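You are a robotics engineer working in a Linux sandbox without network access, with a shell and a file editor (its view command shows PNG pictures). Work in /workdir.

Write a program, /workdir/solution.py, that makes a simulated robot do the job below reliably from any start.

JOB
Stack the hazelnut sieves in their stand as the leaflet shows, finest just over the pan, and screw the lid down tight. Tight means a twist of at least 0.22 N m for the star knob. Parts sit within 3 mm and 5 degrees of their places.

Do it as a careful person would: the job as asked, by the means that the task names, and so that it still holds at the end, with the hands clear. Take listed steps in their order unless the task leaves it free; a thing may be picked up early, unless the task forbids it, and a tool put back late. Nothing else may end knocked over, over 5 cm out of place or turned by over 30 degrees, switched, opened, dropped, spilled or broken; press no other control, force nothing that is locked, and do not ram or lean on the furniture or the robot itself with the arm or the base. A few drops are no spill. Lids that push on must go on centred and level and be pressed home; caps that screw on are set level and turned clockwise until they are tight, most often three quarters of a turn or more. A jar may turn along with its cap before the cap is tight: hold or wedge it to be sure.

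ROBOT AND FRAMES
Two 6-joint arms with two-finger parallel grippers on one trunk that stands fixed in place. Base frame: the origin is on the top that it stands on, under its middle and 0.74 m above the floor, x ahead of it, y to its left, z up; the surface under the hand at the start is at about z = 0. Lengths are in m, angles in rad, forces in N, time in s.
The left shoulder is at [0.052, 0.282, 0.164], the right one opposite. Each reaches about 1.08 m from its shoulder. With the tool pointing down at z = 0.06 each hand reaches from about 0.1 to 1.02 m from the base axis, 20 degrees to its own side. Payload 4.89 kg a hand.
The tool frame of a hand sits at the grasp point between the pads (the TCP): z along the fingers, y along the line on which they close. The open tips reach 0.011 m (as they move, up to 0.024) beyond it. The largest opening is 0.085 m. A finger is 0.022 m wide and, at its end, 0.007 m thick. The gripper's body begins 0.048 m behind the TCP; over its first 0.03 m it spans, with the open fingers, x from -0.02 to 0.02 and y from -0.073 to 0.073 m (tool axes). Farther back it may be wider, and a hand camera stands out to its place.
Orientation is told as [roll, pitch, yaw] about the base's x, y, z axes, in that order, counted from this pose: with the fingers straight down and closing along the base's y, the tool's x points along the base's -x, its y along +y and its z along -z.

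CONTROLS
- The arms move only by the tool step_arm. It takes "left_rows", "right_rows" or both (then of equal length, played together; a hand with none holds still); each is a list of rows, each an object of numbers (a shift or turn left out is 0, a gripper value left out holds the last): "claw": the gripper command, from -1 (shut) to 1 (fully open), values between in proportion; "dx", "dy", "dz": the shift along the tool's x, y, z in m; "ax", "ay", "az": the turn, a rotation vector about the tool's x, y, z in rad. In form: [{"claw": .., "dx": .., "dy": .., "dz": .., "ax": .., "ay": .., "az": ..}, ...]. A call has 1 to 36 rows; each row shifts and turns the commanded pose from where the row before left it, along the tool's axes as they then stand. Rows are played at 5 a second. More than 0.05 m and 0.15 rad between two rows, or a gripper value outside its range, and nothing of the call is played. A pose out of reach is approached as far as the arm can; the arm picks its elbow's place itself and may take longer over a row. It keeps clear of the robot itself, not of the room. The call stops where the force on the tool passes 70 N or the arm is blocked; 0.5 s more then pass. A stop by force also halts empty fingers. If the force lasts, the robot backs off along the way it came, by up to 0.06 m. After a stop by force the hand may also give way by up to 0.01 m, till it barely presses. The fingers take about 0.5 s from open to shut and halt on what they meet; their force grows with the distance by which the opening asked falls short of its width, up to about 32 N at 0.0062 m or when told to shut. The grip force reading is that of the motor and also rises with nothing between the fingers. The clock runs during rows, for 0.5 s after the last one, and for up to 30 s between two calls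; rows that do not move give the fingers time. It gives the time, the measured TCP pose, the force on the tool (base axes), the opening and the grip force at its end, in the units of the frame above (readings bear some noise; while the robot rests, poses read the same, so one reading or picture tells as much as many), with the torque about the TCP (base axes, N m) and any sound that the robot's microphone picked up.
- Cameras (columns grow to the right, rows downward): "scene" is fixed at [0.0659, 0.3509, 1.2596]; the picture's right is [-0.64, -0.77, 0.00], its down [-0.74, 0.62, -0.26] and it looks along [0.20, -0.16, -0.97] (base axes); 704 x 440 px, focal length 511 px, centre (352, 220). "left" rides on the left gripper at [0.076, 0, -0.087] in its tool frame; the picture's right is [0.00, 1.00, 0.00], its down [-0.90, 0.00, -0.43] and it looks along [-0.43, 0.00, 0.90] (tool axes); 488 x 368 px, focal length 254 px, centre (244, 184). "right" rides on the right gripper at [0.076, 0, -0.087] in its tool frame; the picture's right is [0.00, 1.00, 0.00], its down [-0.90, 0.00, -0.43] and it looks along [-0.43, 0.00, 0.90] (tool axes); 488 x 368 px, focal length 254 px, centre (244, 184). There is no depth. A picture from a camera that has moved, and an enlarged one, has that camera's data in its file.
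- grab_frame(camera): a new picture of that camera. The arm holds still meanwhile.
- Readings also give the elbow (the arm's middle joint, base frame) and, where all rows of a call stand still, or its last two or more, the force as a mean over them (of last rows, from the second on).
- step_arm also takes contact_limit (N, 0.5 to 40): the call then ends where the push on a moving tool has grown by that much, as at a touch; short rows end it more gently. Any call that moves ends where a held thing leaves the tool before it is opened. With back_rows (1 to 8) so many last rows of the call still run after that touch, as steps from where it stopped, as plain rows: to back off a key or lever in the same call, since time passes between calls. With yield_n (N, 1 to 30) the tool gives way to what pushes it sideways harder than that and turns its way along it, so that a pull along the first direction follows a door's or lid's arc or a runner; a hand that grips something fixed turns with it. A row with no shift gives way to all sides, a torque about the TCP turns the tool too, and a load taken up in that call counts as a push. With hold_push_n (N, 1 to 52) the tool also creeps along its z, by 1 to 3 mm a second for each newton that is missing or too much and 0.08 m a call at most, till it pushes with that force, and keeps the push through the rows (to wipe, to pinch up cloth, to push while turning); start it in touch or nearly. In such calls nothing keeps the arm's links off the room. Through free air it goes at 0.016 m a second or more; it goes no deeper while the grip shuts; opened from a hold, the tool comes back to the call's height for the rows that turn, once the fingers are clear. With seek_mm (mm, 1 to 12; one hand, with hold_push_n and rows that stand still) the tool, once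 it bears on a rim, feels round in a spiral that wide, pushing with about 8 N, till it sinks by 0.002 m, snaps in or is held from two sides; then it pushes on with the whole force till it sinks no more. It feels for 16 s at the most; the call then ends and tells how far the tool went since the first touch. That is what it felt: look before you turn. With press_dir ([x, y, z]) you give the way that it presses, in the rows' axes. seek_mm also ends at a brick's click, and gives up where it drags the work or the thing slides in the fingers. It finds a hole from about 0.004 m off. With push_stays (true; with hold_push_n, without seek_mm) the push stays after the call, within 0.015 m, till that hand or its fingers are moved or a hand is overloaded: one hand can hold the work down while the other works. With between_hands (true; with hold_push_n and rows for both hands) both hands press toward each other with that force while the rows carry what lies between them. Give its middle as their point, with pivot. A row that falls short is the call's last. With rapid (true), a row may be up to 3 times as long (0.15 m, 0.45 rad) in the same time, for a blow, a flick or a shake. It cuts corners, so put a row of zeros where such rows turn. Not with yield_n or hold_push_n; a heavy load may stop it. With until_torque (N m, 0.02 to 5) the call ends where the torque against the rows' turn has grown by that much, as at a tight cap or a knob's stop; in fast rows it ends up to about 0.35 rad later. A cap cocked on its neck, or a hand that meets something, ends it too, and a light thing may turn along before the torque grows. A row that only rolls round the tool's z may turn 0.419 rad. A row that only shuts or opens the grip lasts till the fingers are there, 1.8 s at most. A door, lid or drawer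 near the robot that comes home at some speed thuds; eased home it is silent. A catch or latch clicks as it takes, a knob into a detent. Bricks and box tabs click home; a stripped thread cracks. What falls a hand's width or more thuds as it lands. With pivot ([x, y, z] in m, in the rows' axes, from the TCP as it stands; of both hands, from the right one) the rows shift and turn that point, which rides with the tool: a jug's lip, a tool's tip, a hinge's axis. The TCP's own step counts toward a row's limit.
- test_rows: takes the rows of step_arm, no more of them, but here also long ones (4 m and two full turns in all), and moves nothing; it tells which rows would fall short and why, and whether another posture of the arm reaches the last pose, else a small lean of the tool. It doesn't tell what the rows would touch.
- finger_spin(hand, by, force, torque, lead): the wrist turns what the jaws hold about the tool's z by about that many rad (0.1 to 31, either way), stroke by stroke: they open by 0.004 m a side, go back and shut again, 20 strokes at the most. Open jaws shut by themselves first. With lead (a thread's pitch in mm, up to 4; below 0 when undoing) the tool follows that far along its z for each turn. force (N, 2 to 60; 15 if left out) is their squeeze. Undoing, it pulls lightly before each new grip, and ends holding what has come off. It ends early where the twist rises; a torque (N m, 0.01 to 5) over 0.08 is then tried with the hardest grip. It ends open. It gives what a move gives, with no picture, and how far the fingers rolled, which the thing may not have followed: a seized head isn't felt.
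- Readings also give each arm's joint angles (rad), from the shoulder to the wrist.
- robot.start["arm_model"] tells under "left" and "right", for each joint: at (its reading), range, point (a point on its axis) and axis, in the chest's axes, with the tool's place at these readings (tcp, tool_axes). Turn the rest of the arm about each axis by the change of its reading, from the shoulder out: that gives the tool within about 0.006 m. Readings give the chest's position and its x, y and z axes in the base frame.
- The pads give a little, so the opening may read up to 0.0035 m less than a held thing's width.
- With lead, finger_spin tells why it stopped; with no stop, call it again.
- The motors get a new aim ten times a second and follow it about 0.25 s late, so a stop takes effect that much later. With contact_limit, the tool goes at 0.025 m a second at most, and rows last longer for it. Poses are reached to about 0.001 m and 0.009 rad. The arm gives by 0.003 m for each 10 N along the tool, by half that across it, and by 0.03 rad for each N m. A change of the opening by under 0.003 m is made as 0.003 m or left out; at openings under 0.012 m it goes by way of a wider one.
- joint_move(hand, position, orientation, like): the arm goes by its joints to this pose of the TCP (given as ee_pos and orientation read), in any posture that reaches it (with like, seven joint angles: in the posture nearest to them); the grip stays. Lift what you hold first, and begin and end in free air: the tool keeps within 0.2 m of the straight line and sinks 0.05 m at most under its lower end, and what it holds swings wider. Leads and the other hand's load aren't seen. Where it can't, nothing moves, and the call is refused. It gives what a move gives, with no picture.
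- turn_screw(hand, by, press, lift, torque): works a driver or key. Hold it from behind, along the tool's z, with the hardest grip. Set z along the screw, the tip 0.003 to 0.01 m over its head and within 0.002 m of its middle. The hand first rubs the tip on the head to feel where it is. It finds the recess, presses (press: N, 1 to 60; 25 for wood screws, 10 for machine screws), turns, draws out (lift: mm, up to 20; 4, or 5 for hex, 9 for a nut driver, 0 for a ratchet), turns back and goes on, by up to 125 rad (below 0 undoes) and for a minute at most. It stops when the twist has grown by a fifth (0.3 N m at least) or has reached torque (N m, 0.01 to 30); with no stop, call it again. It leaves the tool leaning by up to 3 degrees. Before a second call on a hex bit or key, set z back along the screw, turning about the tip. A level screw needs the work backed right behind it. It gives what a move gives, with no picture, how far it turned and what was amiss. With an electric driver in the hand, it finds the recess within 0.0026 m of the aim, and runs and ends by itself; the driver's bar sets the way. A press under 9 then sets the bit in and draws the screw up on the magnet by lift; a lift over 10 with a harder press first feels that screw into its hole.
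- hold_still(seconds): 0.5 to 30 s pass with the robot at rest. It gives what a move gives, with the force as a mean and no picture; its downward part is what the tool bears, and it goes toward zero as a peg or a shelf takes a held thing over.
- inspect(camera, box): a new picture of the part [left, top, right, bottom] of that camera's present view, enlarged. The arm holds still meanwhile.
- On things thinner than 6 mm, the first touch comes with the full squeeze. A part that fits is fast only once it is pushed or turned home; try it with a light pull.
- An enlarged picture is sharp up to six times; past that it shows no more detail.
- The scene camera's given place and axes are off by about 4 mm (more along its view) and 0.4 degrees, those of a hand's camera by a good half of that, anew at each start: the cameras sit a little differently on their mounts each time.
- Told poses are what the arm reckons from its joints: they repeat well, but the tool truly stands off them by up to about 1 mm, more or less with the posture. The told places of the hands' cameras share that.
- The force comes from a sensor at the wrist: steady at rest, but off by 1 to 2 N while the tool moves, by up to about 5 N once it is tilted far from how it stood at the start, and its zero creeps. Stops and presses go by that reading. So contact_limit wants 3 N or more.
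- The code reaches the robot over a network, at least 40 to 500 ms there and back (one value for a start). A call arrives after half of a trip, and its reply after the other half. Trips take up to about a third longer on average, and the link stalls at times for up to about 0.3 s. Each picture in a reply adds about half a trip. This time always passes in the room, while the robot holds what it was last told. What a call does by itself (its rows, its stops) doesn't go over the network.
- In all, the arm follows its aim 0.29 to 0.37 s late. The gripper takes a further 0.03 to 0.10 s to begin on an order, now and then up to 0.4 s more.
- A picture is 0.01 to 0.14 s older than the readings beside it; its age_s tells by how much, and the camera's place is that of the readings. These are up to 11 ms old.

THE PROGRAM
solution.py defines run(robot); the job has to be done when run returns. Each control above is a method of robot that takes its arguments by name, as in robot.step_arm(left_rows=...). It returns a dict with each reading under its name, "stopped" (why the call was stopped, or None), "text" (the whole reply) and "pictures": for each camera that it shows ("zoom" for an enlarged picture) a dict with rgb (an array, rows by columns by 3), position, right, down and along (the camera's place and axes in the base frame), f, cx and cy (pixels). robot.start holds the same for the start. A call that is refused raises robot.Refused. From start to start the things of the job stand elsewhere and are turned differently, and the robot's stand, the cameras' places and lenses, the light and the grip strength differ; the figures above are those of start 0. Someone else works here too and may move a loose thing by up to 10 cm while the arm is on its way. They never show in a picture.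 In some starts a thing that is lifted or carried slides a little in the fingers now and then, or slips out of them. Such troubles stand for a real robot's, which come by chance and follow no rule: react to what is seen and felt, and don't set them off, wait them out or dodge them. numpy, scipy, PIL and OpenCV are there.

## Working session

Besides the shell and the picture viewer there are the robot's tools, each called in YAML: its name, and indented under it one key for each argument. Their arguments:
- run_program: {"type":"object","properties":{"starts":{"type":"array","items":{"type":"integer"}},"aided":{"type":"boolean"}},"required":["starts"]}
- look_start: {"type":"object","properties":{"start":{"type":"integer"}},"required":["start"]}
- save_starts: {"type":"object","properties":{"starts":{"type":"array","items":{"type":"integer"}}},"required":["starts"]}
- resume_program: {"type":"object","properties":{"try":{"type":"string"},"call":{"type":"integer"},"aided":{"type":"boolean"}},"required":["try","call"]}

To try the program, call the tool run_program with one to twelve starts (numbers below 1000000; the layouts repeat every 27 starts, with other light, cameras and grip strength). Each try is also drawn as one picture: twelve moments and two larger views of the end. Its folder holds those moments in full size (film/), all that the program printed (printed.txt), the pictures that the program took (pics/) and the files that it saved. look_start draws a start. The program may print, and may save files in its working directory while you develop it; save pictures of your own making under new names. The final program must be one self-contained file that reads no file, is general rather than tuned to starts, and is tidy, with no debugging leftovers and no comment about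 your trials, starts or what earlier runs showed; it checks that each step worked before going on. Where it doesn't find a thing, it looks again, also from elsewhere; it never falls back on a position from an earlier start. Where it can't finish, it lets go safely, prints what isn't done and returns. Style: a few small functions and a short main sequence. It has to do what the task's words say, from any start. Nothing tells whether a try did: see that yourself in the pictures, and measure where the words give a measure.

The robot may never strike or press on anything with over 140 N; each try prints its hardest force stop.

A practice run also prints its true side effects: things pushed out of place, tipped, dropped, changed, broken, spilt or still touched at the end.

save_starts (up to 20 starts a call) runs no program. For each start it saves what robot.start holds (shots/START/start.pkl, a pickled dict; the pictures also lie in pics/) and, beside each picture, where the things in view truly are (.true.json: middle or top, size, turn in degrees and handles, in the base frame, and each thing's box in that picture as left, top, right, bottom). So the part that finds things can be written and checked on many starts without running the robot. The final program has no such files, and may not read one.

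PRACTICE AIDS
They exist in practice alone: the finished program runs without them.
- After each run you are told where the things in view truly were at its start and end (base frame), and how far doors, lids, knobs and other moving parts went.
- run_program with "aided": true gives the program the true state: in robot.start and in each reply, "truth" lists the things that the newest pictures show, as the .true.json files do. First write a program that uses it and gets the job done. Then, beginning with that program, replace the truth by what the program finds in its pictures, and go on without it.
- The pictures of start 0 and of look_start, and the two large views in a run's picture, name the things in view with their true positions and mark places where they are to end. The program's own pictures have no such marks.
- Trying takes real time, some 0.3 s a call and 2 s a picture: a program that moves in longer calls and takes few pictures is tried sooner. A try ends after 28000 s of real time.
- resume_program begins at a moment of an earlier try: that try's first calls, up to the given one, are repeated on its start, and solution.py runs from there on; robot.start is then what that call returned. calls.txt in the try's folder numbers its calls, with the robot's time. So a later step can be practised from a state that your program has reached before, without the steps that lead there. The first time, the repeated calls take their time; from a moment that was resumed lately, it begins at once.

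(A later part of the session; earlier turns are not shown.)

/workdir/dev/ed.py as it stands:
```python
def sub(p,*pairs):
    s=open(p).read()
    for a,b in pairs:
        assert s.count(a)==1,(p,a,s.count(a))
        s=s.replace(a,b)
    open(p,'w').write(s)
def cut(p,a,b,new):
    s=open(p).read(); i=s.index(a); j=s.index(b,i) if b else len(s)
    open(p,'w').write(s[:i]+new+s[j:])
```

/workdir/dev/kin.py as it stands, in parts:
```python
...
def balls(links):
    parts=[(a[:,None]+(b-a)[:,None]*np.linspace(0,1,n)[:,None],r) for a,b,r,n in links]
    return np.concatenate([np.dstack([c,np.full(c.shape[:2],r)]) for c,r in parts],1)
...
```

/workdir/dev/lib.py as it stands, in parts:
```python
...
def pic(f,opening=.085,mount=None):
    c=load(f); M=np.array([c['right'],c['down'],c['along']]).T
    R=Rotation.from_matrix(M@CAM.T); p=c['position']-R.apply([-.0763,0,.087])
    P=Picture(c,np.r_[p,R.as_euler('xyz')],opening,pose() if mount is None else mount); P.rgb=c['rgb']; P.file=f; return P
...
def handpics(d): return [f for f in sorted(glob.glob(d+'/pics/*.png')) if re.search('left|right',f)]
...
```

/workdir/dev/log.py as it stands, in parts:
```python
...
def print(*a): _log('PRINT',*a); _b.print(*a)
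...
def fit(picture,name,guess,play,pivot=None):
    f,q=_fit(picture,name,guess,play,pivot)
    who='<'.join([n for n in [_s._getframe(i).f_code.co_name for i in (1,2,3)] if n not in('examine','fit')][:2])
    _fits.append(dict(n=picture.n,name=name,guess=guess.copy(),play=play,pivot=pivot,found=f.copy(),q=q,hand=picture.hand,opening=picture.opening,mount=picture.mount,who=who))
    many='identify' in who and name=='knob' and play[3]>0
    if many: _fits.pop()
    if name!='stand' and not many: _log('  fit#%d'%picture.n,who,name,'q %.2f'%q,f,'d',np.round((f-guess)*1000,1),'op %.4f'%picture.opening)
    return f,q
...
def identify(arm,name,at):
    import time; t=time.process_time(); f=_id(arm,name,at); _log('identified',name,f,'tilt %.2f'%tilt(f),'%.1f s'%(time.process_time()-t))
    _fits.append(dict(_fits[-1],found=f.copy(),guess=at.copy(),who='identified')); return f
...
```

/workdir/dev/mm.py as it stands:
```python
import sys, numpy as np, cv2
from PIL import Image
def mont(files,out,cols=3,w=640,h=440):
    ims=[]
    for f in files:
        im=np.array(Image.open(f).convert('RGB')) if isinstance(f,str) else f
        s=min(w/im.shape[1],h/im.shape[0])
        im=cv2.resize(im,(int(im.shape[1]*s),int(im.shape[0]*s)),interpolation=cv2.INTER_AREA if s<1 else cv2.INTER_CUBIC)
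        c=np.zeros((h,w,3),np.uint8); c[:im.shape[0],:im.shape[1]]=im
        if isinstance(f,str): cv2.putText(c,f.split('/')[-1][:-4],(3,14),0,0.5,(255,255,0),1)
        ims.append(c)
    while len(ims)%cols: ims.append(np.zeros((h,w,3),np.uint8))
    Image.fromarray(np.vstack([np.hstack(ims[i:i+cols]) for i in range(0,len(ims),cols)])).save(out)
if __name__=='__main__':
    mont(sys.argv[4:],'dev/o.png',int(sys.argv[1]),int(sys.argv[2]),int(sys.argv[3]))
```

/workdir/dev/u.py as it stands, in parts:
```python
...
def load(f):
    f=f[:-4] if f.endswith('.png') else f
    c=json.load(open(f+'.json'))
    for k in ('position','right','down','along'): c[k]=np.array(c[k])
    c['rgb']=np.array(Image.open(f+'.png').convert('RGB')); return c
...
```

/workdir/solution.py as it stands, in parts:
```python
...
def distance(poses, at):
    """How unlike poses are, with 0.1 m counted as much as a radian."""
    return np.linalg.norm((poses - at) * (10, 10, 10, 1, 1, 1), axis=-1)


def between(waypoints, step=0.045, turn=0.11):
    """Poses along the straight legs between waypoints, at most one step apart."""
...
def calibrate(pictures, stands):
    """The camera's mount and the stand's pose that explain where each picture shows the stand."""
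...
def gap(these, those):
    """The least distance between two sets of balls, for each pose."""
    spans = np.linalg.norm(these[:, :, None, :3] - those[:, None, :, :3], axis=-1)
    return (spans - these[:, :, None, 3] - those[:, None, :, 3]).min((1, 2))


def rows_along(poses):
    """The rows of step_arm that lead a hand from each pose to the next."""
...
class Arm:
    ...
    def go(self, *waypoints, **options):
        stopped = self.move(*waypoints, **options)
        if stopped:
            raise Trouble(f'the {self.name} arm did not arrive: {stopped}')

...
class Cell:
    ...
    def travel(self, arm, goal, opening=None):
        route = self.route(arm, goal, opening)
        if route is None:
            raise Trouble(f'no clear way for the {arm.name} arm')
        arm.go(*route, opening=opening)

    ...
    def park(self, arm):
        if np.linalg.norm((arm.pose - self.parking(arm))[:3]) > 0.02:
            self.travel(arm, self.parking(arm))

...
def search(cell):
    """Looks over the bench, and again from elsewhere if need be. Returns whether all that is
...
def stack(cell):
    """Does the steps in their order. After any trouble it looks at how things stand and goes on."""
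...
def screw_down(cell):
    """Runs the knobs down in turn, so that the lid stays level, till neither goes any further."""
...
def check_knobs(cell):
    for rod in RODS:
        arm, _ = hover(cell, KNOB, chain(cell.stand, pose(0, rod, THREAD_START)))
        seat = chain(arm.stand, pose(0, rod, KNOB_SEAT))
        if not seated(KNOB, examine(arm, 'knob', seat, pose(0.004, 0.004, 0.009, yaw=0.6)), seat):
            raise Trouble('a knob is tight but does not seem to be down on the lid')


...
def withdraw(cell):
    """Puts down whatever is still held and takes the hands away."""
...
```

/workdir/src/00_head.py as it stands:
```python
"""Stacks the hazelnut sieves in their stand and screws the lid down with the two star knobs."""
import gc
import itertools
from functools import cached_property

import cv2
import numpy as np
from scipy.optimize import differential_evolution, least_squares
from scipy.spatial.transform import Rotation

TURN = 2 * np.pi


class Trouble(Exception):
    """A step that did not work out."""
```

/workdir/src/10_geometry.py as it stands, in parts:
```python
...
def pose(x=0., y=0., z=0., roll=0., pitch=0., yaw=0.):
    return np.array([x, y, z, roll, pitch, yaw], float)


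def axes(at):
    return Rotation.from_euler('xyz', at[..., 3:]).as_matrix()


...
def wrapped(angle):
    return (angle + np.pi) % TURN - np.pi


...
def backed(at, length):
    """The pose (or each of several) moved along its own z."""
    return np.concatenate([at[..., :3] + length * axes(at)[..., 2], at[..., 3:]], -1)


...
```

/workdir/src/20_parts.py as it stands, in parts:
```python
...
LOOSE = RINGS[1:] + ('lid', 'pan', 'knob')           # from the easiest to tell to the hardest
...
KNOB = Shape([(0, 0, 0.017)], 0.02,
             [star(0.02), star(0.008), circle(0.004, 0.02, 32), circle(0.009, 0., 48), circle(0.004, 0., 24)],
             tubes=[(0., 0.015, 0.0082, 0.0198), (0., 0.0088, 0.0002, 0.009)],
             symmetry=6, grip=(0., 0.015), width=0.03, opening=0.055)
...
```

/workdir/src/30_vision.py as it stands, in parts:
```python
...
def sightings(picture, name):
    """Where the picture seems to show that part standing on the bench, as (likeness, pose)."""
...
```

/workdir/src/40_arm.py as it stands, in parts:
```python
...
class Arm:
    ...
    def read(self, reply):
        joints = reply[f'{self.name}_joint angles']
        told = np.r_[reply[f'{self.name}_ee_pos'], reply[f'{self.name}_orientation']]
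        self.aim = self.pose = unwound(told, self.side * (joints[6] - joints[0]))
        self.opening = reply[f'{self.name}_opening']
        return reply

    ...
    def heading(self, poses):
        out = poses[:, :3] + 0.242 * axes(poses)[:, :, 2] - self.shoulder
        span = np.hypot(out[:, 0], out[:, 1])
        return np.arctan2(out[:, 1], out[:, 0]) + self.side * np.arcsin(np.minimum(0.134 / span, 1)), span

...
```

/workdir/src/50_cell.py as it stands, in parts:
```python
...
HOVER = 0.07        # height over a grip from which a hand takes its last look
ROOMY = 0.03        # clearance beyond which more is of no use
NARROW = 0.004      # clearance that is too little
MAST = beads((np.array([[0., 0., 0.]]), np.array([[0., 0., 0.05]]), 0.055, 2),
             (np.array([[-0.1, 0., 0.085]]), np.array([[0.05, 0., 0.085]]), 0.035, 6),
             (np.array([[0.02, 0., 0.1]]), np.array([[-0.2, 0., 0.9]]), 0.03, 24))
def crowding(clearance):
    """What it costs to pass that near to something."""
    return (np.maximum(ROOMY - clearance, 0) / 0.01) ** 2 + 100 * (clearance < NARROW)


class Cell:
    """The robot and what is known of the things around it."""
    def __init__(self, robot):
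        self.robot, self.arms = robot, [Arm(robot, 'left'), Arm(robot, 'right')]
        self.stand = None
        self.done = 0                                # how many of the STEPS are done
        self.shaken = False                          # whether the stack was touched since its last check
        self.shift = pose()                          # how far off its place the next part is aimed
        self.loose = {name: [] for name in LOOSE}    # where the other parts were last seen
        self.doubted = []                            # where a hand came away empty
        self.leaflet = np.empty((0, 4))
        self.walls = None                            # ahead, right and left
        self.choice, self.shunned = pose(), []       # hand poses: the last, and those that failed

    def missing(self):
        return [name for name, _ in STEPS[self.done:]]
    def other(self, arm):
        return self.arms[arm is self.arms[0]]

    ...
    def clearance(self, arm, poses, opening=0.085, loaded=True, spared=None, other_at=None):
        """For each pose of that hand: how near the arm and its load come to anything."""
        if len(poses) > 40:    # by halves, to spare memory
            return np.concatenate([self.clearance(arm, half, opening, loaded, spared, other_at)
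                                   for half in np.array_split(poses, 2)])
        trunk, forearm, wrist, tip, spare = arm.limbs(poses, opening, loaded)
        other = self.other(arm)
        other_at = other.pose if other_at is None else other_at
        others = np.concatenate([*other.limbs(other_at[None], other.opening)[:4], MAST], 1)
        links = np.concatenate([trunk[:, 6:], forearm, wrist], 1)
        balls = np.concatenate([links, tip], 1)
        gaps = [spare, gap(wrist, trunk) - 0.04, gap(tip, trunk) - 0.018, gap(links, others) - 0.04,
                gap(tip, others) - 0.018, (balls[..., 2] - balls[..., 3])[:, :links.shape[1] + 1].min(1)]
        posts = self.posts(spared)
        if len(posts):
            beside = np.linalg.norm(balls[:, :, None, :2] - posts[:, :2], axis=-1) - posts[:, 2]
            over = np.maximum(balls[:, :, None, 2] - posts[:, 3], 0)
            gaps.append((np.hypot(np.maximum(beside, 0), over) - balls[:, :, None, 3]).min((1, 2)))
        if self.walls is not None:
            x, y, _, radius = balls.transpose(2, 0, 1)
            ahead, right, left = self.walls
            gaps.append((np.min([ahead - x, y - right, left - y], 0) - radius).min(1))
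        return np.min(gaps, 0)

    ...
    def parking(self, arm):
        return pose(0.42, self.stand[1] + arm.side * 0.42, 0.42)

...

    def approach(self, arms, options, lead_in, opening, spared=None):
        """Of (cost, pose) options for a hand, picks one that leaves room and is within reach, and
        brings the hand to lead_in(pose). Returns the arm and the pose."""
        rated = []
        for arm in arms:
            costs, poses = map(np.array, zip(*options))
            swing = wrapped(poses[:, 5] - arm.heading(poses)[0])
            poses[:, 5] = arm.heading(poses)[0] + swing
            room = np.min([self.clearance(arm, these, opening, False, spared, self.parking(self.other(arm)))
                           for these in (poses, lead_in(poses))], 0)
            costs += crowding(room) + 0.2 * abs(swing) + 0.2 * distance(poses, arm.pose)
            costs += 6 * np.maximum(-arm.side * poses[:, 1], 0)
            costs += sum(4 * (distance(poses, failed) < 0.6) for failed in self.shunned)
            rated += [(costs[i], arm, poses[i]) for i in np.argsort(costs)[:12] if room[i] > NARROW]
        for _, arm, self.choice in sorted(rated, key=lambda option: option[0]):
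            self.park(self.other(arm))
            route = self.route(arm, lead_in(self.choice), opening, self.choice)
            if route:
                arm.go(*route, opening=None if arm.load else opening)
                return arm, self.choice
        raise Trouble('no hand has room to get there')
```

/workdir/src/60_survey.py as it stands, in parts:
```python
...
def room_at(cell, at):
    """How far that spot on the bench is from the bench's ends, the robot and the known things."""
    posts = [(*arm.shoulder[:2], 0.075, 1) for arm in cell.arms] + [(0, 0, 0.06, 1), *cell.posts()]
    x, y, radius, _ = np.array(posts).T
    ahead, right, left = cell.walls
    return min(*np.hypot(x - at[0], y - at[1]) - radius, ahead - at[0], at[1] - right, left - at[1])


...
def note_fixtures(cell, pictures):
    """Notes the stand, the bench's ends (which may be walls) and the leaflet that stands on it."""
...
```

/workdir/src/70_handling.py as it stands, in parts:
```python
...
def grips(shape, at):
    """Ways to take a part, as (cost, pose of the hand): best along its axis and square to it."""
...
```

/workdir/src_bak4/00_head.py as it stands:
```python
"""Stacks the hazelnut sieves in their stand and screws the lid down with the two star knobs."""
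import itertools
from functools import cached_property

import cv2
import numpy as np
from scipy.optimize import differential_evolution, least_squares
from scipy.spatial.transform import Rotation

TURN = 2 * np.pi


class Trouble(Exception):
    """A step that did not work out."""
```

View /workdir/dev/o.png

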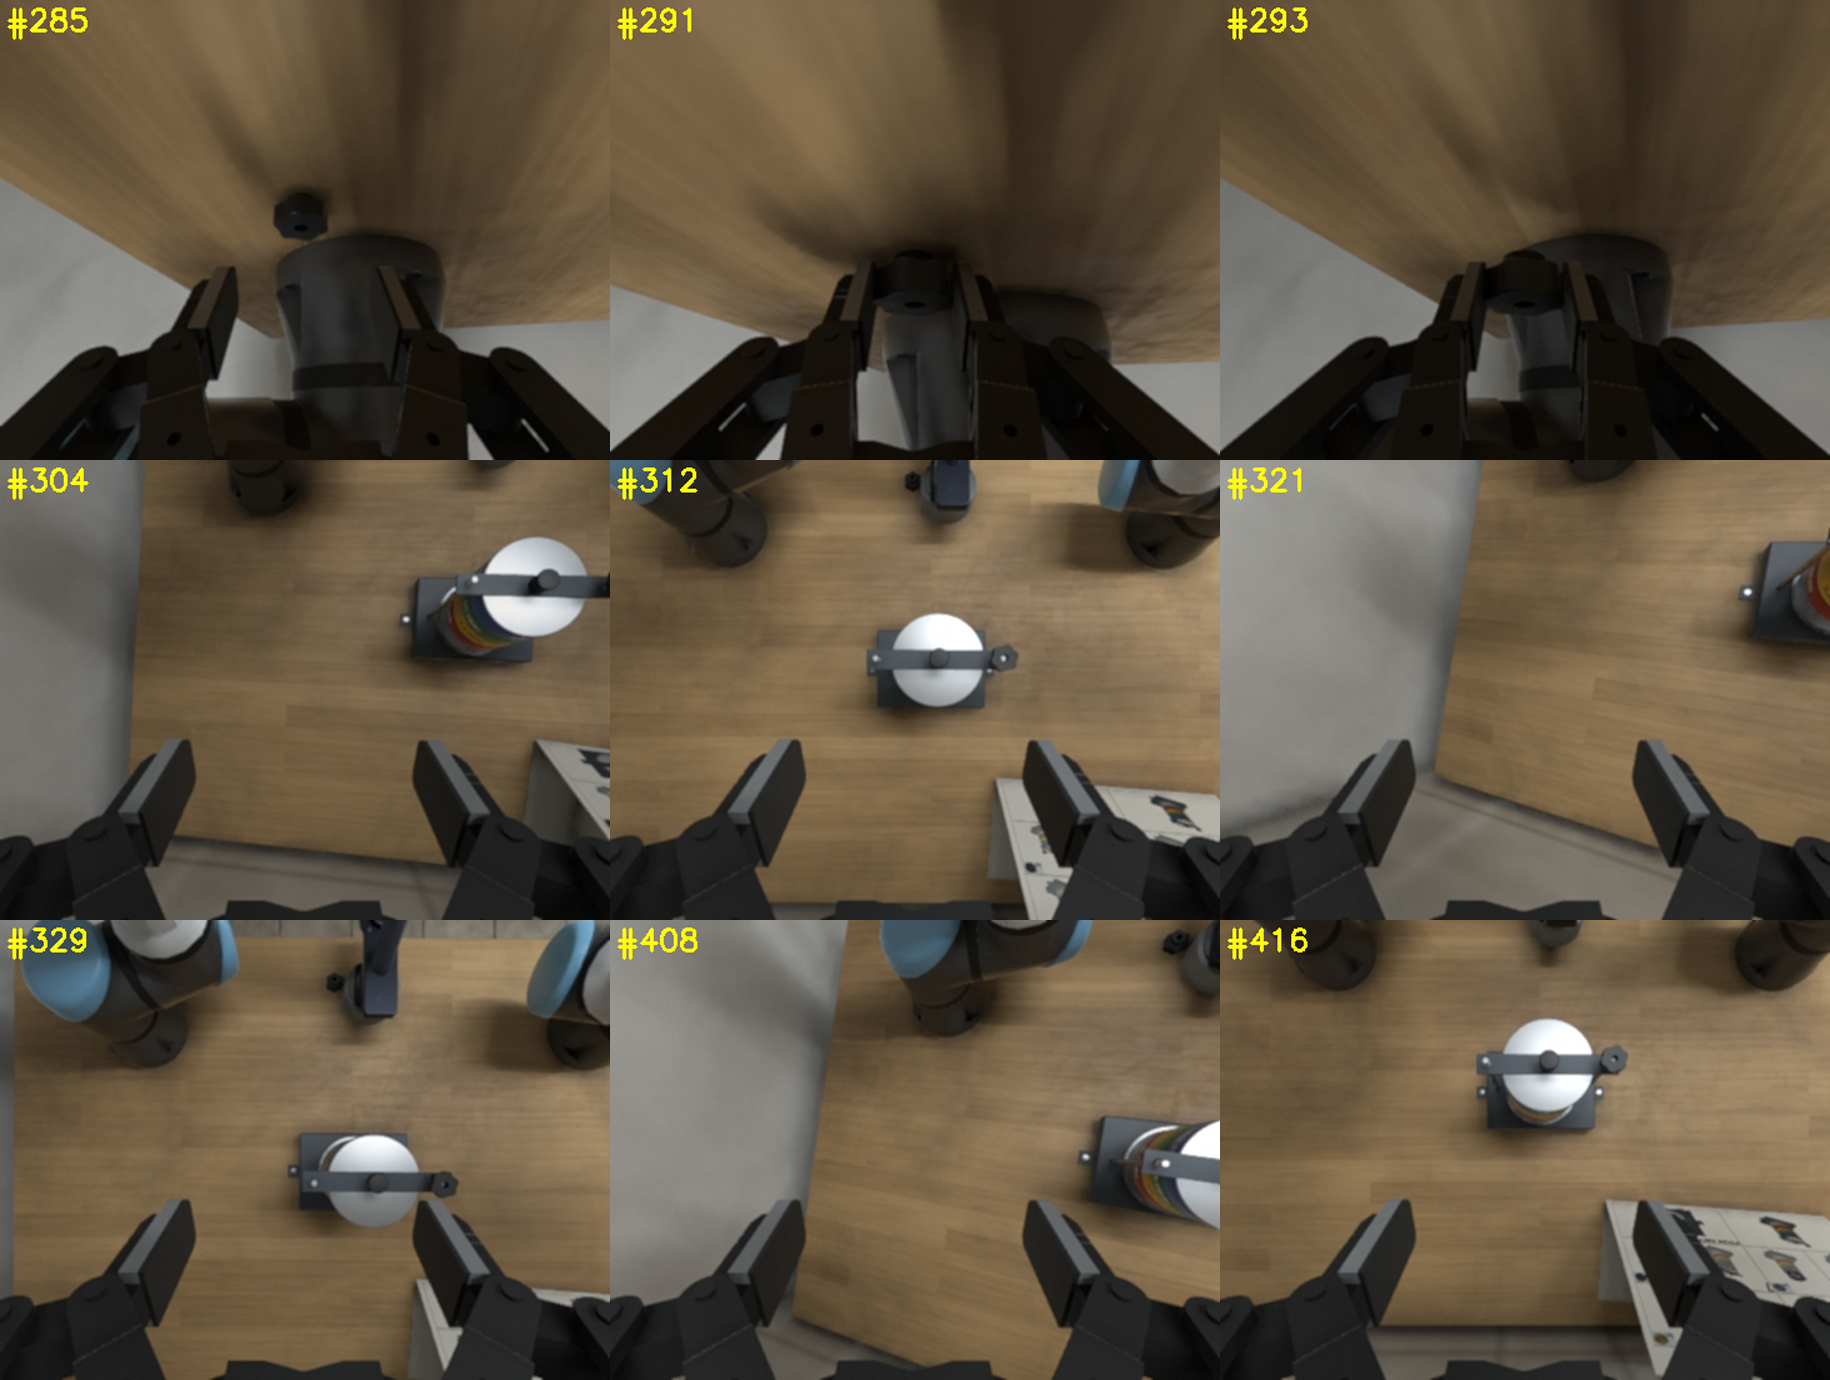

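```bash
cd /workdir && cat > dev/t62.py <<'E'
import pickle,warnings; warnings.simplefilter('ignore')
exec(open('dev/lib.py').read())
for f in sorted(glob.glob('src/[4-8]*.py')): exec(open(f).read())
D='runs/053_start2023'
def P(n): return pic(glob.glob(f'{D}/pics/{n:03d}_*.png')[0])
class R: pass
robot=R(); robot.start=pickle.load(open('shots/1/start.pkl','rb')); cell=Cell(robot)
first=[pic(f) for f in handpics(D)[2:6]]; note_fixtures(cell,first); print('stand',cell.stand,'walls',cell.walls, 'shoulders',[a.shoulder for a in cell.arms])
cell.done=7
if __name__=='__main__':
  for n in (301,304,307,312,318,321,324,329,405,408,411,416):
    print(n,[(round(float(l),2),a[:2].round(3).tolist(),round(float(room_at(cell,a)),3)) for l,a in sightings(P(n),'knob')])
  def back(p,u,v,z):
    d=p.axes@np.r_[(np.array([u,v])-p.middle)/p.focus,1]; return p.place+d*(z-p.place[2])/d[2]
  print(back(P(329),268,49.6,.012),back(P(312),(911-610)*.8,(481-460)*.8,.012),back(P(408),(1176-610)*.8,(942-920)*.8,.012))
  print('first',identify(type('A',(),{'look':lambda s:P(285)})(),'knob',pose(.09,-.25)))
E
python3 dev/t62.py; python3 - <<'E'
import pickle,glob
for f in sorted(glob.glob('/workdir/shots/*/start.pkl'))[:8]:
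    s=pickle.load(open(f,'rb')); print(f.split('/')[-2],s['chest position'],s['arm_model']['right']['point'][0])
E
python3 - <<'E'
import sys,glob,numpy as np,cv2
sys.path.insert(0,'/workdir/dev')
from mm import mont
from PIL import Image
def g(n): return np.array(Image.open(glob.glob(f'/workdir/runs/053_start2023/pics/{n:03d}_*.png')[0]).convert('RGB'))
s1=np.array(Image.open('/workdir/runs/050_start1006/pics/000_scene.png').convert('RGB'))
s2=np.array(Image.open('/workdir/runs/050_start1005/pics/000_scene.png').convert('RGB'))
mont([g(329)[:110,220:367],g(324)[:110,120:267],s1[260:380,400:560],s2[270:390,260:420],g(702),g(819)],'/workdir/dev/o.png',3,440,330)
E
```

```text
stand [ 0.3314 -0.0286  0.      0.      0.     -0.    ] walls (np.float64(0.785), np.float64(-0.6829999999999999), np.float64(0.6670000000000001)) shoulders [array([0.06  , 0.4199, 0.1639]), array([ 0.06  , -0.4201,  0.1639])]
301 [(0.81, [0.1, 0.37], -0.011), (0.68, [0.332, 0.086], 0.015), (0.66, [0.4, 0.062], -0.002), (0.66, [0.392, -0.122], -0.004), (0.66, [0.408, -0.058], 0.006), (0.62, [0.264, -0.002], -0.004), (0.62, [0.268, 0.066], -0.001), (0.61, [0.4, -0.03], -0.001), (0.6, [0.128, 0.45], -0.001)]
304 [(0.9, [0.104, -0.366], -0.005), (0.71, [0.056, -0.022], 0.0), (0.69, [0.4, -0.126], 0.004), (0.64, [0.4, 0.022], -0.002), (0.63, [0.336, -0.142], 0.014), (0.61, [0.272, -0.13], 0.001), (0.61, [0.556, 0.086], 0.0), (0.61, [0.392, 0.07], -0.001), (0.6, [0.268, 0.178], 0.107)]
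307 [(0.76, [0.104, 0.382], -0.017), (0.75, [-0.024, -0.07], 0.014), (0.74, [0.312, -0.198], 0.069), (0.7, [0.028, 0.55], 0.059), (0.65, [0.052, -0.018], -0.005), (0.65, [0.1, -0.382], -0.02), (0.64, [0.168, 0.618], 0.049), (0.64, [0.072, 0.354], -0.008), (0.64, [0.072, 0.618], 0.049), (0.63, [0.14, 0.618], 0.049), (0.63, [0.4, 0.062], -0.002), (0.62, [0.272, 0.07], -0.001), (0.62, [0.332, 0.082], 0.011), (0.62, [0.112, 0.618], 0.049), (0.61, [0.012, -0.49], 0.01), (0.6, [-0.004, 0.498], 0.026)]
312 [(0.79, [-0.024, -0.07], 0.014), (0.77, [0.104, 0.382], -0.017), (0.68, [0.028, -0.55], 0.059), (0.67, [0.308, 0.126], 0.055), (0.64, [0.128, -0.39], -0.001), (0.64, [0.06, 0.438], -0.057), (0.64, [-0.044, -0.41], 0.029), (0.61, [0.392, 0.066], -0.005), (0.61, [0.264, -0.122], -0.003)]
318 [(0.75, [0.124, 0.454], -0.002), (0.73, [0.276, 0.066], -0.005), (0.72, [0.116, 0.374], -0.003), (0.68, [0.336, 0.086], 0.015), (0.67, [0.396, 0.05], -0.006), (0.62, [0.104, 0.47], -0.008), (0.6, [0.784, 0.954], -0.287)]
321 [(0.77, [0.116, -0.37], 0.0), (0.68, [0.4, -0.126], 0.004), (0.64, [0.336, -0.146], 0.018), (0.62, [0.26, -0.078], 0.0), (0.61, [0.272, -0.13], 0.001)]
324 [(0.86, [0.072, -0.01], 0.013), (0.84, [0.108, -0.39], -0.018), (0.83, [0.108, 0.374], -0.009), (0.79, [0.064, -0.338], 0.007), (0.76, [0.348, -0.222], 0.093), (0.76, [0.44, 0.646], 0.021), (0.74, [0.372, 0.646], 0.021), (0.73, [0.336, 0.646], 0.021), (0.73, [0.4, 0.646], 0.021), (0.73, [0.292, 0.642], 0.025), (0.71, [-0.028, -0.07], 0.015), (0.69, [0.248, 0.642], 0.025), (0.69, [0.06, 0.53], 0.035), (0.68, [-0.028, 0.282], 0.089), (0.65, [0.336, 0.082], 0.011), (0.65, [0.216, 0.642], 0.025), (0.63, [0.264, 0.062], -0.002), (0.63, [0.4, 0.062], -0.002), (0.62, [0.44, 0.686], -0.019), (0.61, [-0.012, 0.394], 0.002), (0.61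, [0.308, 0.686], -0.019), (0.6, [0.336, 0.686], -0.019)]
329 [(0.82, [-0.024, -0.07], 0.014), (0.77, [0.344, 0.15], 0.079), (0.76, [0.108, 0.386], -0.016), (0.71, [-0.016, -0.366], 0.018), (0.7, [0.068, 0.342], 0.003), (0.65, [0.332, -0.142], 0.014), (0.63, [0.268, -0.126], -0.002), (0.63, [0.396, -0.126], 0.001), (0.62, [0.128, -0.39], -0.001), (0.62, [0.264, 0.062], -0.002), (0.61, [-0.028, -0.266], 0.102), (0.6, [0.048, -0.362], -0.016)]
405 [(0.87, [0.104, 0.37], -0.008), (0.7, [-0.008, 0.234], 0.123), (0.69, [0.332, 0.086], 0.015), (0.66, [0.124, 0.446], -0.006), (0.66, [0.036, 0.498], 0.007), (0.64, [0.392, 0.066], -0.005), (0.64, [0.528, 0.618], 0.044), (0.63, [0.268, 0.066], -0.001), (0.61, [0.032, 0.038], -0.01)]
408 [(0.85, [-0.02, -0.074], 0.017), (0.77, [0.104, -0.378], -0.014), (0.69, [0.004, -0.242], 0.112), (0.68, [0.78, -0.486], 0.005), (0.64, [0.332, -0.146], 0.018), (0.64, [0.052, -0.026], -0.002), (0.62, [0.276, -0.134], 0.006), (0.61, [0.748, -0.678], 0.005), (0.61, [0.4, -0.046], -0.002), (0.6, [0.032, -0.506], 0.015), (0.6, [0.264, -0.058], -0.003)]
411 [(0.76, [0.1, 0.386], -0.023), (0.75, [0.28, -0.194], 0.065), (0.71, [0.1, -0.39], -0.025), (0.67, [0.036, 0.618], 0.049), (0.66, [0.408, -0.046], 0.006), (0.64, [0.028, 0.038], -0.013), (0.63, [0.18, 0.618], 0.049), (0.63, [0.408, -0.018], 0.006), (0.62, [0.336, 0.082], 0.011), (0.62, [0.112, 0.618], 0.049), (0.61, [0.084, 0.618], 0.049), (0.61, [0.396, 0.066], -0.004), (0.61, [0.148, 0.618], 0.049), (0.61, [0.048, -0.014], -0.01), (0.61, [0.212, 0.618], 0.049), (0.6, [0.252, 0.054], 0.009)]
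416 [(0.85, [0.08, -0.018], 0.022), (0.75, [0.104, 0.382], -0.017), (0.69, [0.4, -0.054], -0.002), (0.68, [0.28, -0.146], 0.017), (0.67, [0.404, -0.018], 0.002), (0.65, [0.268, 0.126], 0.055), (0.64, [0.032, -0.038], -0.01), (0.63, [0.336, -0.142], 0.014), (0.63, [0.024, 0.038], -0.015), (0.62, [0.252, 0.106], 0.04), (0.62, [0.128, -0.386], 0.001), (0.62, [0.088, -0.358], -0.007), (0.62, [0.4, -0.118], -0.001), (0.61, [0.1, -0.406], -0.033)]
[-0.0227 -0.0635  0.012 ] [-0.0222 -0.067   0.012 ] [-0.0202 -0.0666  0.012 ]
first [ 0.041  -0.2948  0.      0.      0.     -0.5057]
0 [-0.0001, -0.0, 0.164] [0.06, -0.42, 0.0]
1 [-0.0, -0.0001, 0.1639] [0.06, -0.42, 0.0]
10 [-0.0001, -0.0001, 0.164] [0.06, -0.42, 0.0]
11 [0.0, -0.0, 0.164] [0.06, -0.42, 0.0]
12 [-0.0001, 0.0001, 0.164] [0.06, -0.42, 0.0]
13 [0.0001, -0.0, 0.1639] [0.06, -0.42, 0.0]
14 [-0.0, 0.0, 0.1641] [0.06, -0.42, 0.0]
15 [-0.0002, -0.0001, 0.1641] [0.06, -0.42, 0.0]
```

View /workdir/dev/o.png

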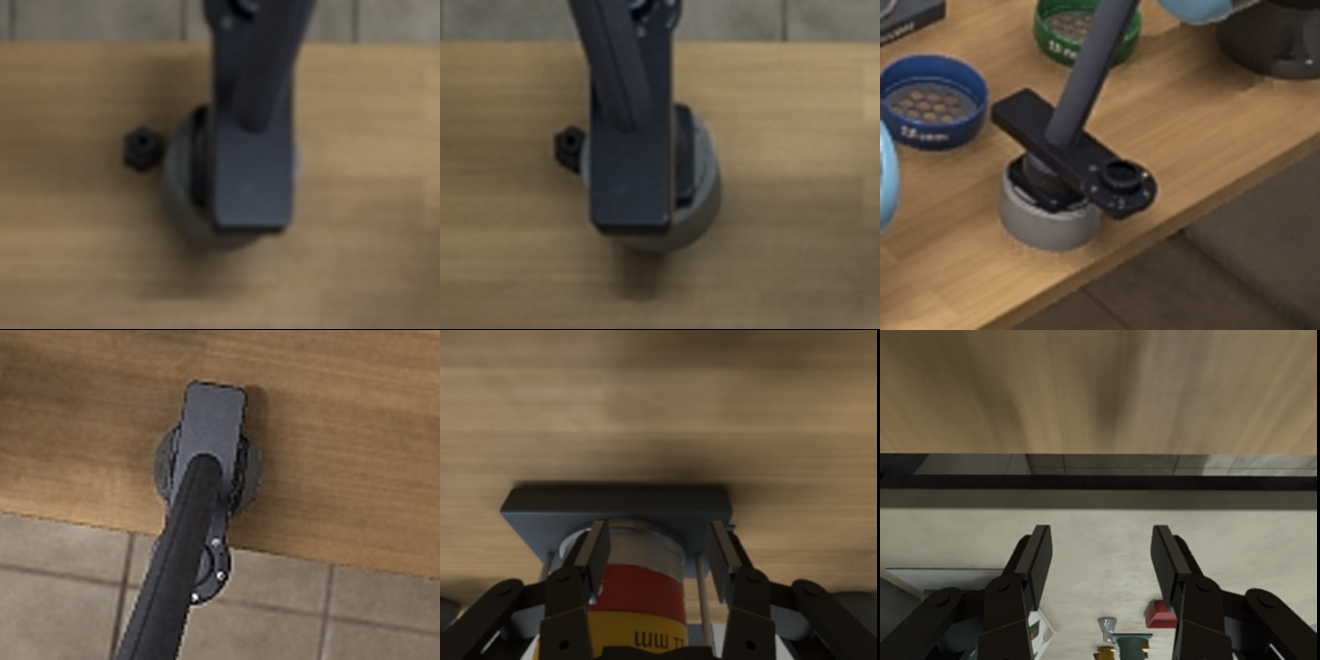

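```bash
cd /workdir && cat > dev/t63.py <<'E'
__name__='x'; exec(open('dev/t62.py').read())
cell.loose={n:[] for n in LOOSE}
def best(at):
    opts=list(grips(KNOB,at)); out=[]
    for arm in cell.arms:
        if -arm.side*at[1]>.3: continue
        costs,poses=map(np.array,zip(*opts)); h=arm.heading(poses)[0]; poses[:,5]=h+wrapped(poses[:,5]-h)
        room=np.min([cell.clearance(arm,p,KNOB.opening,False,at,cell.parking(cell.other(arm))) for p in (poses,backed(poses,HOVER))],0)
        i=room.argmax(); out.append((room[i],arm.name,poses[i]))
    return max(out,key=lambda o:o[0])
S=cell.stand
cases={'mast':[(.071*np.cos(a),.071*np.sin(a)) for a in np.radians([0,-30,-60,-90,-110,-135])],
 'mast+1':[(.081*np.cos(a),.081*np.sin(a)) for a in np.radians([0,-30,-60,-90,-110,-135])],
 'mast+3':[(.101*np.cos(a),.101*np.sin(a)) for a in np.radians([0,-30,-60,-90,-110,-135])],
 'foot':[(.06+.093*np.cos(a),-.42+.093*np.sin(a)) for a in np.radians([135,90,45,0,-45,-90,-135])],
 'foot+3':[(.06+.123*np.cos(a),-.42+.123*np.sin(a)) for a in np.radians([135,90,45,0,-45,-90,-135])],
 'stand':[(S[0]+x,S[1]+y) for x,y in ((.088,0),(.088,-.08),(.04,-.117),(-.04,-.117),(-.088,-.08),(-.088,0))],
 'wall':[(x,-.683+.022) for x in (.1,.25,.4,.6)]+[(.785-.022,y) for y in (-.5,-.2,0)],
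 'back':[(-.04,y) for y in (-.15,-.22,-.3)]}
for k,v in cases.items():
    print(k,'  '.join('%.0f%s(l%.1f)'%(r*1000,n[0],p[4]) for r,n,p in (best(pose(*s)) for s in v)))
E
time python3 dev/t63.py; grep -l "test_rows" dev/*.py | head; grep -h -o "would fall short[^\"]\{0,160\}" -r runs/0[0-3]*/printed.txt runs/0[0-3]*/log.txt 2>/dev/null | sed -E 's/[0-9.]+/N/g' | sort | uniq -c | sort -rn | head -8
```

```text
stand [ 0.3314 -0.0286  0.      0.      0.     -0.    ] walls (np.float64(0.785), np.float64(-0.6829999999999999), np.float64(0.6670000000000001)) shoulders [array([0.06  , 0.4199, 0.1639]), array([ 0.06  , -0.4201,  0.1639])]
mast -18l(l1.0)  -3r(l1.0)  -11l(l0.6)  -19l(l0.6)  -12r(l-0.4)  -5r(l1.0)
mast+1 -9r(l1.0)  6r(l1.0)  -9r(l1.0)  -13r(l-0.4)  -3r(l-0.4)  2r(l1.0)
mast+3 10l(l1.0)  15r(l1.0)  10r(l1.0)  -2r(l-0.2)  12r(l1.0)  19r(l1.0)
foot 7r(l1.0)  -0r(l1.0)  7r(l-0.8)  7r(l1.0)  -1r(l0.8)  -22r(l-1.0)  -0r(l1.0)
foot+3 30r(l0.8)  21r(l-0.6)  28r(l1.0)  31r(l1.0)  20r(l0.8)  3r(l1.0)  21r(l1.0)
stand 8r(l1.0)  10l(l1.0)  8r(l1.0)  7l(l0.8)  7r(l-0.6)  6l(l-0.2)
wall -18r(l0.0)  -2r(l-0.2)  13r(l1.0)  13r(l1.0)  12r(l0.8)  13l(l1.0)  12r(l0.8)
back 46r(l0.8)  58r(l0.6)  46r(l0.8)
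dev/main_test.py
     19 would fall short: row N (row N: the arm would meet the robot's body; short by N m and N rad; no clear posture reaches the last pose from here; it does with the tool turne
      7 would fall short: row N, N (row N: the arm would meet the robot's body; short by N m and N rad; another posture of the arm reaches the last pose)
      5 would fall short: row N, N (row N: the arm would meet the robot's body; short by N m and N rad; no clear posture reaches the last pose from here; it does with the tool tu
      4 would fall short: row N, N (row N: the arm would meet the robot's body; short by N m and N rad; no clear posture reaches the last pose from here; it does with the tool tur
      4 would fall short: row N, N (row N: the arm would meet the robot's body; short by N m and N rad; no clear posture reaches the last pose from here)
      3 would fall short: row N, N, N (row N: the arm would meet the robot's body; short by N m and N rad; no clear posture reaches the last pose from here; it does with the tool
      2 would fall short: row N (row N: the arm would meet the robot's body; short by N m and N rad; no clear posture reaches the last pose from here)
      1 would fall short: row N, N, N (row N: the arm would meet the robot's body; short by N m and N rad; no clear posture reaches the last pose from here)
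real	0m30.523s
user	0m27.528s
sys	0m3.225s
```

```bash
cd /workdir && cp solution.py good_051.py && cp -r src src_bak5 && cat > dev/main_reach.py <<'E'
import warnings; warnings.simplefilter('ignore')
import pickle
np.set_printoptions(precision=3,suppress=True,linewidth=200)
def run(robot):
    cell=Cell(robot); search(cell); cell.loose={n:[] for n in LOOSE}; arm=cell.arms[1]; cell.park(cell.arms[0])
    cell.travel(arm,pose(.2,-.15,.33),opening=.05); out=[]
    spots=[(.071*np.cos(a),.071*np.sin(a)) for a in np.radians([0,-30,-60,-90,-110])]+[(.06+.093*np.cos(a),-.42+.093*np.sin(a)) for a in np.radians([90,45,0,-45])]
    for s in spots:
        at=pose(*s); costs,poses=map(np.array,zip(*grips(KNOB,at))); h=arm.heading(poses)[0]; poses[:,5]=h+wrapped(poses[:,5]-h)
        room=np.min([cell.clearance(arm,p,.05,False,at) for p in (poses,backed(poses,HOVER))],0)
        for i in np.argsort(-room)[:45]:
            p=poses[i]; top=backed(p,HOVER); top[2]=.3
            rows=rows_along(between([arm.aim,top,backed(p,HOVER),p],step=1.,turn=.5))
            try: r=str(robot.test_rows(right_rows=rows))
            except robot.Refused as e: r='refused '+str(e)
            out.append((s,p,room[i],len(rows),r))
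    pickle.dump(out,open('reach.pkl','wb'))
E
cat src/*.py dev/main_reach.py > solution.py
```

```text
(no output)
```

run_program:
  starts: [2023]
  aided: true

```text
start 2023: the program ran to its end; ended at 183 s after 425 calls; force stops 0; side effects: none; picture: runs/054_start2023/film.png
truly, at the start (base frame, m): sieve pan middle [0.471, -0.291, 0.02], turned -158.0 degrees; red sieve middle [0.516, -0.098, 0.02], turned 176.0 degrees; yellow sieve middle [0.349, 0.424, 0.02], turned 18.0 degrees; green sieve middle [0.255, -0.253, 0.02], turned 72.0 degrees; blue sieve middle [0.139, 0.085, 0.02], turned 114.0 degrees; sieve lid middle [0.416, 0.208, 0.019], turned -103.0 degrees; star knob middle [0.205, -0.135, 0.01], turned 53.0 degrees; leaflet middle [0.648, 0.298, 0.133], turned -94.0 degrees
truly, at the end (base frame, m): sieve pan middle [0.471, -0.291, 0.02], turned -158.0 degrees; red sieve middle [0.516, -0.098, 0.02], turned 176.0 degrees; yellow sieve middle [0.349, 0.424, 0.02], turned 18.0 degrees; green sieve middle [0.255, -0.253, 0.02], turned 72.0 degrees; blue sieve middle [0.139, 0.085, 0.02], turned 114.0 degrees; sieve lid middle [0.416, 0.208, 0.019], turned -103.0 degrees; star knob middle [0.205, -0.135, 0.01], turned 53.0 degrees; star knob middle [0.041, -0.295, 0.01], turned 91.0 degrees; leaflet middle [0.648, 0.298, 0.133], turned -94.0 degrees
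```

```bash
cd /workdir && cp good_051.py solution.py && python3 - <<'E'
import pickle,re,collections,numpy as np
np.set_printoptions(precision=2,suppress=True,linewidth=200)
o=pickle.load(open('runs/054_start2023/reach.pkl','rb'))
by=collections.OrderedDict()
for s,p,room,n,r in o: by.setdefault(s,[]).append((p,room,n,r))
for s,v in by.items():
    ok=[(p,room) for p,room,n,r in v if 'fall short' not in r and 'refused' not in r]
    why=collections.Counter(re.sub(r'[\d.]+','N',re.search(r'\(row \d+: ([^;]*)',r).group(1)) for p,room,n,r in v if 'fall short' in r)
    print(np.round(s,3),len(ok),'/',len(v),'best room %.0f'%(1000*v[0][1]),[('%.0f'%(1000*room),'l%.1f'%p[4],'y%.0f'%np.degrees(p[5])) for p,room in ok[:6]],dict(why))
for p,room,n,r in list(by.values())[4][:5]: print(p,round(room,3),n,r[:330])
E
```

```text
[0.07 0.  ] 30 / 45 best room -16 [('-16', 'l-1.0', 'y165'), ('-16', 'l1.0', 'y-15'), ('-17', 'l-1.0', 'y150'), ('-17', 'l-1.0', 'y210'), ('-17', 'l1.0', 'y30'), ('-17', 'l1.0', 'y-30')] {"the arm would meet the robot's body": 13, 'the arm would meet the other arm': 2}
[ 0.06 -0.04] 29 / 45 best room -4 [('-4', 'l1.0', 'y-30'), ('-11', 'l-0.8', 'y135'), ('-11', 'l0.8', 'y-45'), ('-12', 'l1.0', 'y-45'), ('-14', 'l0.8', 'y-30'), ('-14', 'l-0.8', 'y150')] {"the arm would meet the robot's body": 16}
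[ 0.04 -0.06] 16 / 45 best room -17 [('-17', 'l1.0', 'y-30'), ('-17', 'l-1.0', 'y150'), ('-18', 'l0.8', 'y-30'), ('-18', 'l-0.8', 'y150'), ('-18', 'l-0.4', 'y120'), ('-19', 'l0.6', 'y-30')] {"the arm would meet the robot's body": 29}
[ 0.   -0.07] 6 / 45 best room -19 [('-19', 'l-0.4', 'y60'), ('-25', 'l-0.2', 'y90'), ('-26', 'l-0.2', 'y105'), ('-26', 'l-0.2', 'y75'), ('-27', 'l0.4', 'y240'), ('-27', 'l-0.2', 'y60')] {"the arm would meet the robot's body": 39}
[-0.02 -0.07] 14 / 45 best room -12 [('-12', 'l-0.4', 'y75'), ('-13', 'l-0.4', 'y60'), ('-15', 'l-1.0', 'y45'), ('-16', 'l-0.8', 'y45'), ('-16', 'l-0.6', 'y45'), ('-16', 'l0.6', 'y225')] {"the arm would meet the robot's body": 31}
[ 0.06 -0.33] 0 / 45 best room -0 [] {"the arm would meet the robot's body": 45}
[ 0.13 -0.35] 0 / 45 best room 6 [] {"the arm would meet the robot's body": 45}
[ 0.15 -0.42] 0 / 45 best room 7 [] {"the arm would meet the robot's body": 45}
[ 0.13 -0.49] 0 / 45 best room -0 [] {"the arm would meet the robot's body": 45}
[-0.03 -0.07  0.03 -0.   -0.4   1.31] -0.012 5 {'stopped': None, 'text': 'every row is in reach', 'every row is in reach': '', 'truth': [{'name': 'sieve pan', 'centre': [0.471, -0.291, 0.02], 'size': [0.121, 0.121, 0.04], 'yaw': -158.0, 'tilt': 0, 'foot_top_z': [0.0, 0.04]}, {'name': 'red sieve', 'centre': [0.516, -0.098, 0.02], 'size': [0.121, 0.121, 0.04], 'yaw': 176.0, 't
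[-0.03 -0.07  0.03 -0.   -0.4   1.05] -0.013 5 {'stopped': None, 'text': 'every row is in reach', 'every row is in reach': '', 'truth': [{'name': 'sieve pan', 'centre': [0.471, -0.291, 0.02], 'size': [0.121, 0.121, 0.04], 'yaw': -158.0, 'tilt': 0, 'foot_top_z': [0.0, 0.04]}, {'name': 'red sieve', 'centre': [0.516, -0.098, 0.02], 'size': [0.121, 0.121, 0.04], 'yaw': 176.0, 't
[-0.03 -0.07  0.03  0.    0.6   4.19] -0.014 11 {'stopped': None, 'text': "right hand would fall short: row 11 (row 11: the arm would meet the robot's body; short by 0.048 m and 0.0 rad; another posture of the arm reaches the last pose)", 'right hand would fall short': "row 11 (row 11: the arm would meet the robot's body; short by 0.048 m and 0.0 rad; another posture of the a
[-0.03 -0.07  0.03  0.   -0.6   1.05] -0.014 5 {'stopped': None, 'text': "right hand would fall short: row 5 (row 5: the arm would meet the robot's body; short by 0.042 m and 0.0 rad; another posture of the arm reaches the last pose)", 'right hand would fall short': "row 5 (row 5: the arm would meet the robot's body; short by 0.042 m and 0.0 rad; another posture of the arm r
[-0.03 -0.07  0.03 -0.    1.    3.93] -0.015 11 {'stopped': None, 'text': "right hand would fall short: row 6, 7, 8, 9, 10, 11 (row 6: the arm would meet the robot's body; short by 0.026 m and 0.384 rad; another posture of the arm reaches the last pose)", 'right hand would fall short': "row 6, 7, 8, 9, 10, 11 (row 6: the arm would meet the robot's body; short by 0.026 m and 0
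```

```bash
cd /workdir && cat > /tmp/e.py <<'E'
exec(open('dev/ed.py').read())
sub('src/00_head.py',("import itertools\n","import itertools\nimport warnings\n"),
("TURN = 2 * np.pi\n","warnings.filterwarnings('ignore', 'Gimbal lock')    # any of the equal sets of angles will do\n\nTURN = 2 * np.pi\n"))
sub('src/50_cell.py',
("""NARROW = 0.004      # clearance that is too little
""","""NARROW = 0.004      # clearance that is too little
MARGINS = ((0.04, 0.018), (0., 0.))    # of links and tip to the robot's body: as a rule, and in tight spots
"""),
("""        self.choice, self.shunned = pose(), []       # hand poses: the last, and those that failed
""","""        self.choice, self.shunned = pose(), []       # hand poses: the last, and those that failed
        self.margins = MARGINS[0]
"""),
("""        balls = np.concatenate([links, tip], 1)
        gaps = [spare, gap(wrist, trunk) - 0.04, gap(tip, trunk) - 0.018, gap(links, others) - 0.04,
                gap(tip, others) - 0.018, (balls[..., 2] - balls[..., 3])[:, :links.shape[1] + 1].min(1)]
""","""        balls, (wide, slim) = np.concatenate([links, tip], 1), self.margins
        gaps = [spare, gap(wrist, trunk) - wide, gap(tip, trunk) - slim, gap(links, others) - wide,
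                gap(tip, others) - slim, (balls[..., 2] - balls[..., 3])[:, :links.shape[1] + 1].min(1)]
"""))
cut('src/50_cell.py','    def approach(',None,'''    def choices(self, arms, options, lead_in, opening, spared):
        """Of (cost, pose) options for a hand, those that leave room, as (arm, pose), the best first."""
        rated, count = [], 12 if any(self.margins) else 30
        for arm in arms:
            costs, poses = map(np.array, zip(*options))
            swing = wrapped(poses[:, 5] - arm.heading(poses)[0])
            poses[:, 5] = arm.heading(poses)[0] + swing
            room = np.min([self.clearance(arm, these, opening, False, spared, self.parking(self.other(arm)))
                           for these in (poses, lead_in(poses))], 0)
            costs += crowding(room) + 0.2 * abs(swing) + 0.2 * distance(poses, arm.pose)
            costs += 6 * np.maximum(-arm.side * poses[:, 1], 0)
            costs += sum(4 * (distance(poses, failed) < 0.6) for failed in self.shunned)
            rated += [(costs[i], arm, poses[i]) for i in np.argsort(costs)[:count] if room[i] > NARROW]
        return [option[1:] for option in sorted(rated, key=lambda option: option[0])]

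    def approach(self, arms, options, lead_in, opening, spared=None):
        """Picks the best option that is within reach, and brings the hand to lead_in(pose).
        Returns the arm and the pose."""
        for self.margins in MARGINS:
            for arm, self.choice in self.choices(arms, options, lead_in, opening, spared):
                self.park(self.other(arm))
                route = self.route(arm, lead_in(self.choice), opening, self.choice)
                if route:
                    arm.go(*route, opening=None if arm.load else opening)
                    return arm, self.choice
        raise Trouble('no hand has room to get there')


''')
E
python3 /tmp/e.py
cat > dev/t64.py <<'E'
__name__='x'; exec(open('dev/t62.py').read())
fs=handpics(D)[6:14]; out={}
for name in ('left','right'):
    ps=[pic(f,.03) for f in fs if name in f]
    st=[fit(p,'stand',cell.stand,pose(.012,.012,.008,yaw=.05)) for p in ps]; print(name,[round(q,2) for _,q in st])
    out[name]=calibrate(ps,[s for s,_ in st]); print(out[name])
pickle.dump(dict(cal=out,walls=cell.walls,leaflet=cell.leaflet,model=robot.start['arm_model']),open('dev/state2023.pkl','wb'))
E
python3 dev/t64.py
python3 - <<'E'
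import pickle,numpy as np
s=pickle.load(open('/workdir/dev/state2023.pkl','rb'))
cal={k:[np.round(a,5).tolist() for a in v] for k,v in s['cal'].items()}
open('/workdir/dev/main_2023.py','w').write(f'''
def run(robot):
    robot.start['arm_model']={{'left':{{'point':[[.06,.42,0]]}},'right':{{'point':[[.06,-.42,0]]}}}}
    cell=Cell(robot); cal={cal}
    for arm in cell.arms: arm.mount,arm.stand=map(np.array,cal[arm.name])
    cell.stand=cell.arms[1].stand; cell.walls={tuple(map(float,s['walls']))}; cell.leaflet=np.array({np.round(s['leaflet'],3).tolist()}); cell.done=7
    try:
        search(cell); stack(cell); screw_down(cell); check_knobs(cell); print('done')
    except Trouble as t: print('not done',t)
    withdraw(cell)
''')
E
cat src/*.py dev/main_2023.py dev/log.py > solution.py; python3 -m py_compile solution.py && echo ok
```

```text
stand [ 0.3314 -0.0286  0.      0.      0.     -0.    ] walls (np.float64(0.785), np.float64(-0.6829999999999999), np.float64(0.6670000000000001)) shoulders [array([0.06  , 0.4199, 0.1639]), array([ 0.06  , -0.4201,  0.1639])]
left [np.float64(0.96), np.float64(0.98), np.float64(0.98), np.float64(0.95)]
(array([ 0.0017,  0.001 , -0.0026, -0.0017,  0.0002,  0.0044]), array([ 0.3305, -0.0305,  0.    ,  0.    ,  0.    ,  0.003 ]))
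right [np.float64(0.94), np.float64(0.97), np.float64(0.97), np.float64(0.93)]
(array([-0.0003, -0.0003,  0.0015, -0.0029, -0.0002,  0.0013]), array([ 0.33  , -0.03  ,  0.    ,  0.    ,  0.    ,  0.0009]))
ok
```

resume_program:
  try: "053_start2023"
  call: 293

```text
start 2023: the program ran to its end; ended at 1136 s after 151 calls; force stops 0; side effects: none; picture: runs/055_start2023/film.png
truly, at the start (base frame, m): sieve pan middle [0.471, -0.291, 0.02], turned -158.0 degrees; red sieve middle [0.516, -0.098, 0.02], turned 176.0 degrees; yellow sieve middle [0.349, 0.424, 0.02], turned 18.0 degrees; green sieve middle [0.255, -0.253, 0.02], turned 72.0 degrees; blue sieve middle [0.139, 0.085, 0.02], turned 114.0 degrees; sieve lid middle [0.416, 0.208, 0.019], turned -103.0 degrees; star knob middle [0.205, -0.135, 0.01], turned 53.0 degrees; leaflet middle [0.648, 0.298, 0.133], turned -94.0 degrees
truly, at the end (base frame, m): sieve pan middle [0.33, -0.031, 0.05], turned -84.0 degrees; red sieve middle [0.33, -0.031, 0.082], turned -123.0 degrees; yellow sieve middle [0.329, -0.031, 0.114], turned -72.0 degrees; green sieve middle [0.329, -0.031, 0.146], turned 146.0 degrees; blue sieve middle [0.329, -0.031, 0.178], turned 101.0 degrees; sieve lid middle [0.33, -0.03, 0.209], turned -90.0 degrees; star knob middle [0.33, 0.048, 0.216], turned 7.0 degrees; star knob middle [0.33, -0.108, 0.216], turned -117.0 degrees; leaflet middle [0.648, 0.298, 0.133], turned -94.0 degrees
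done
```

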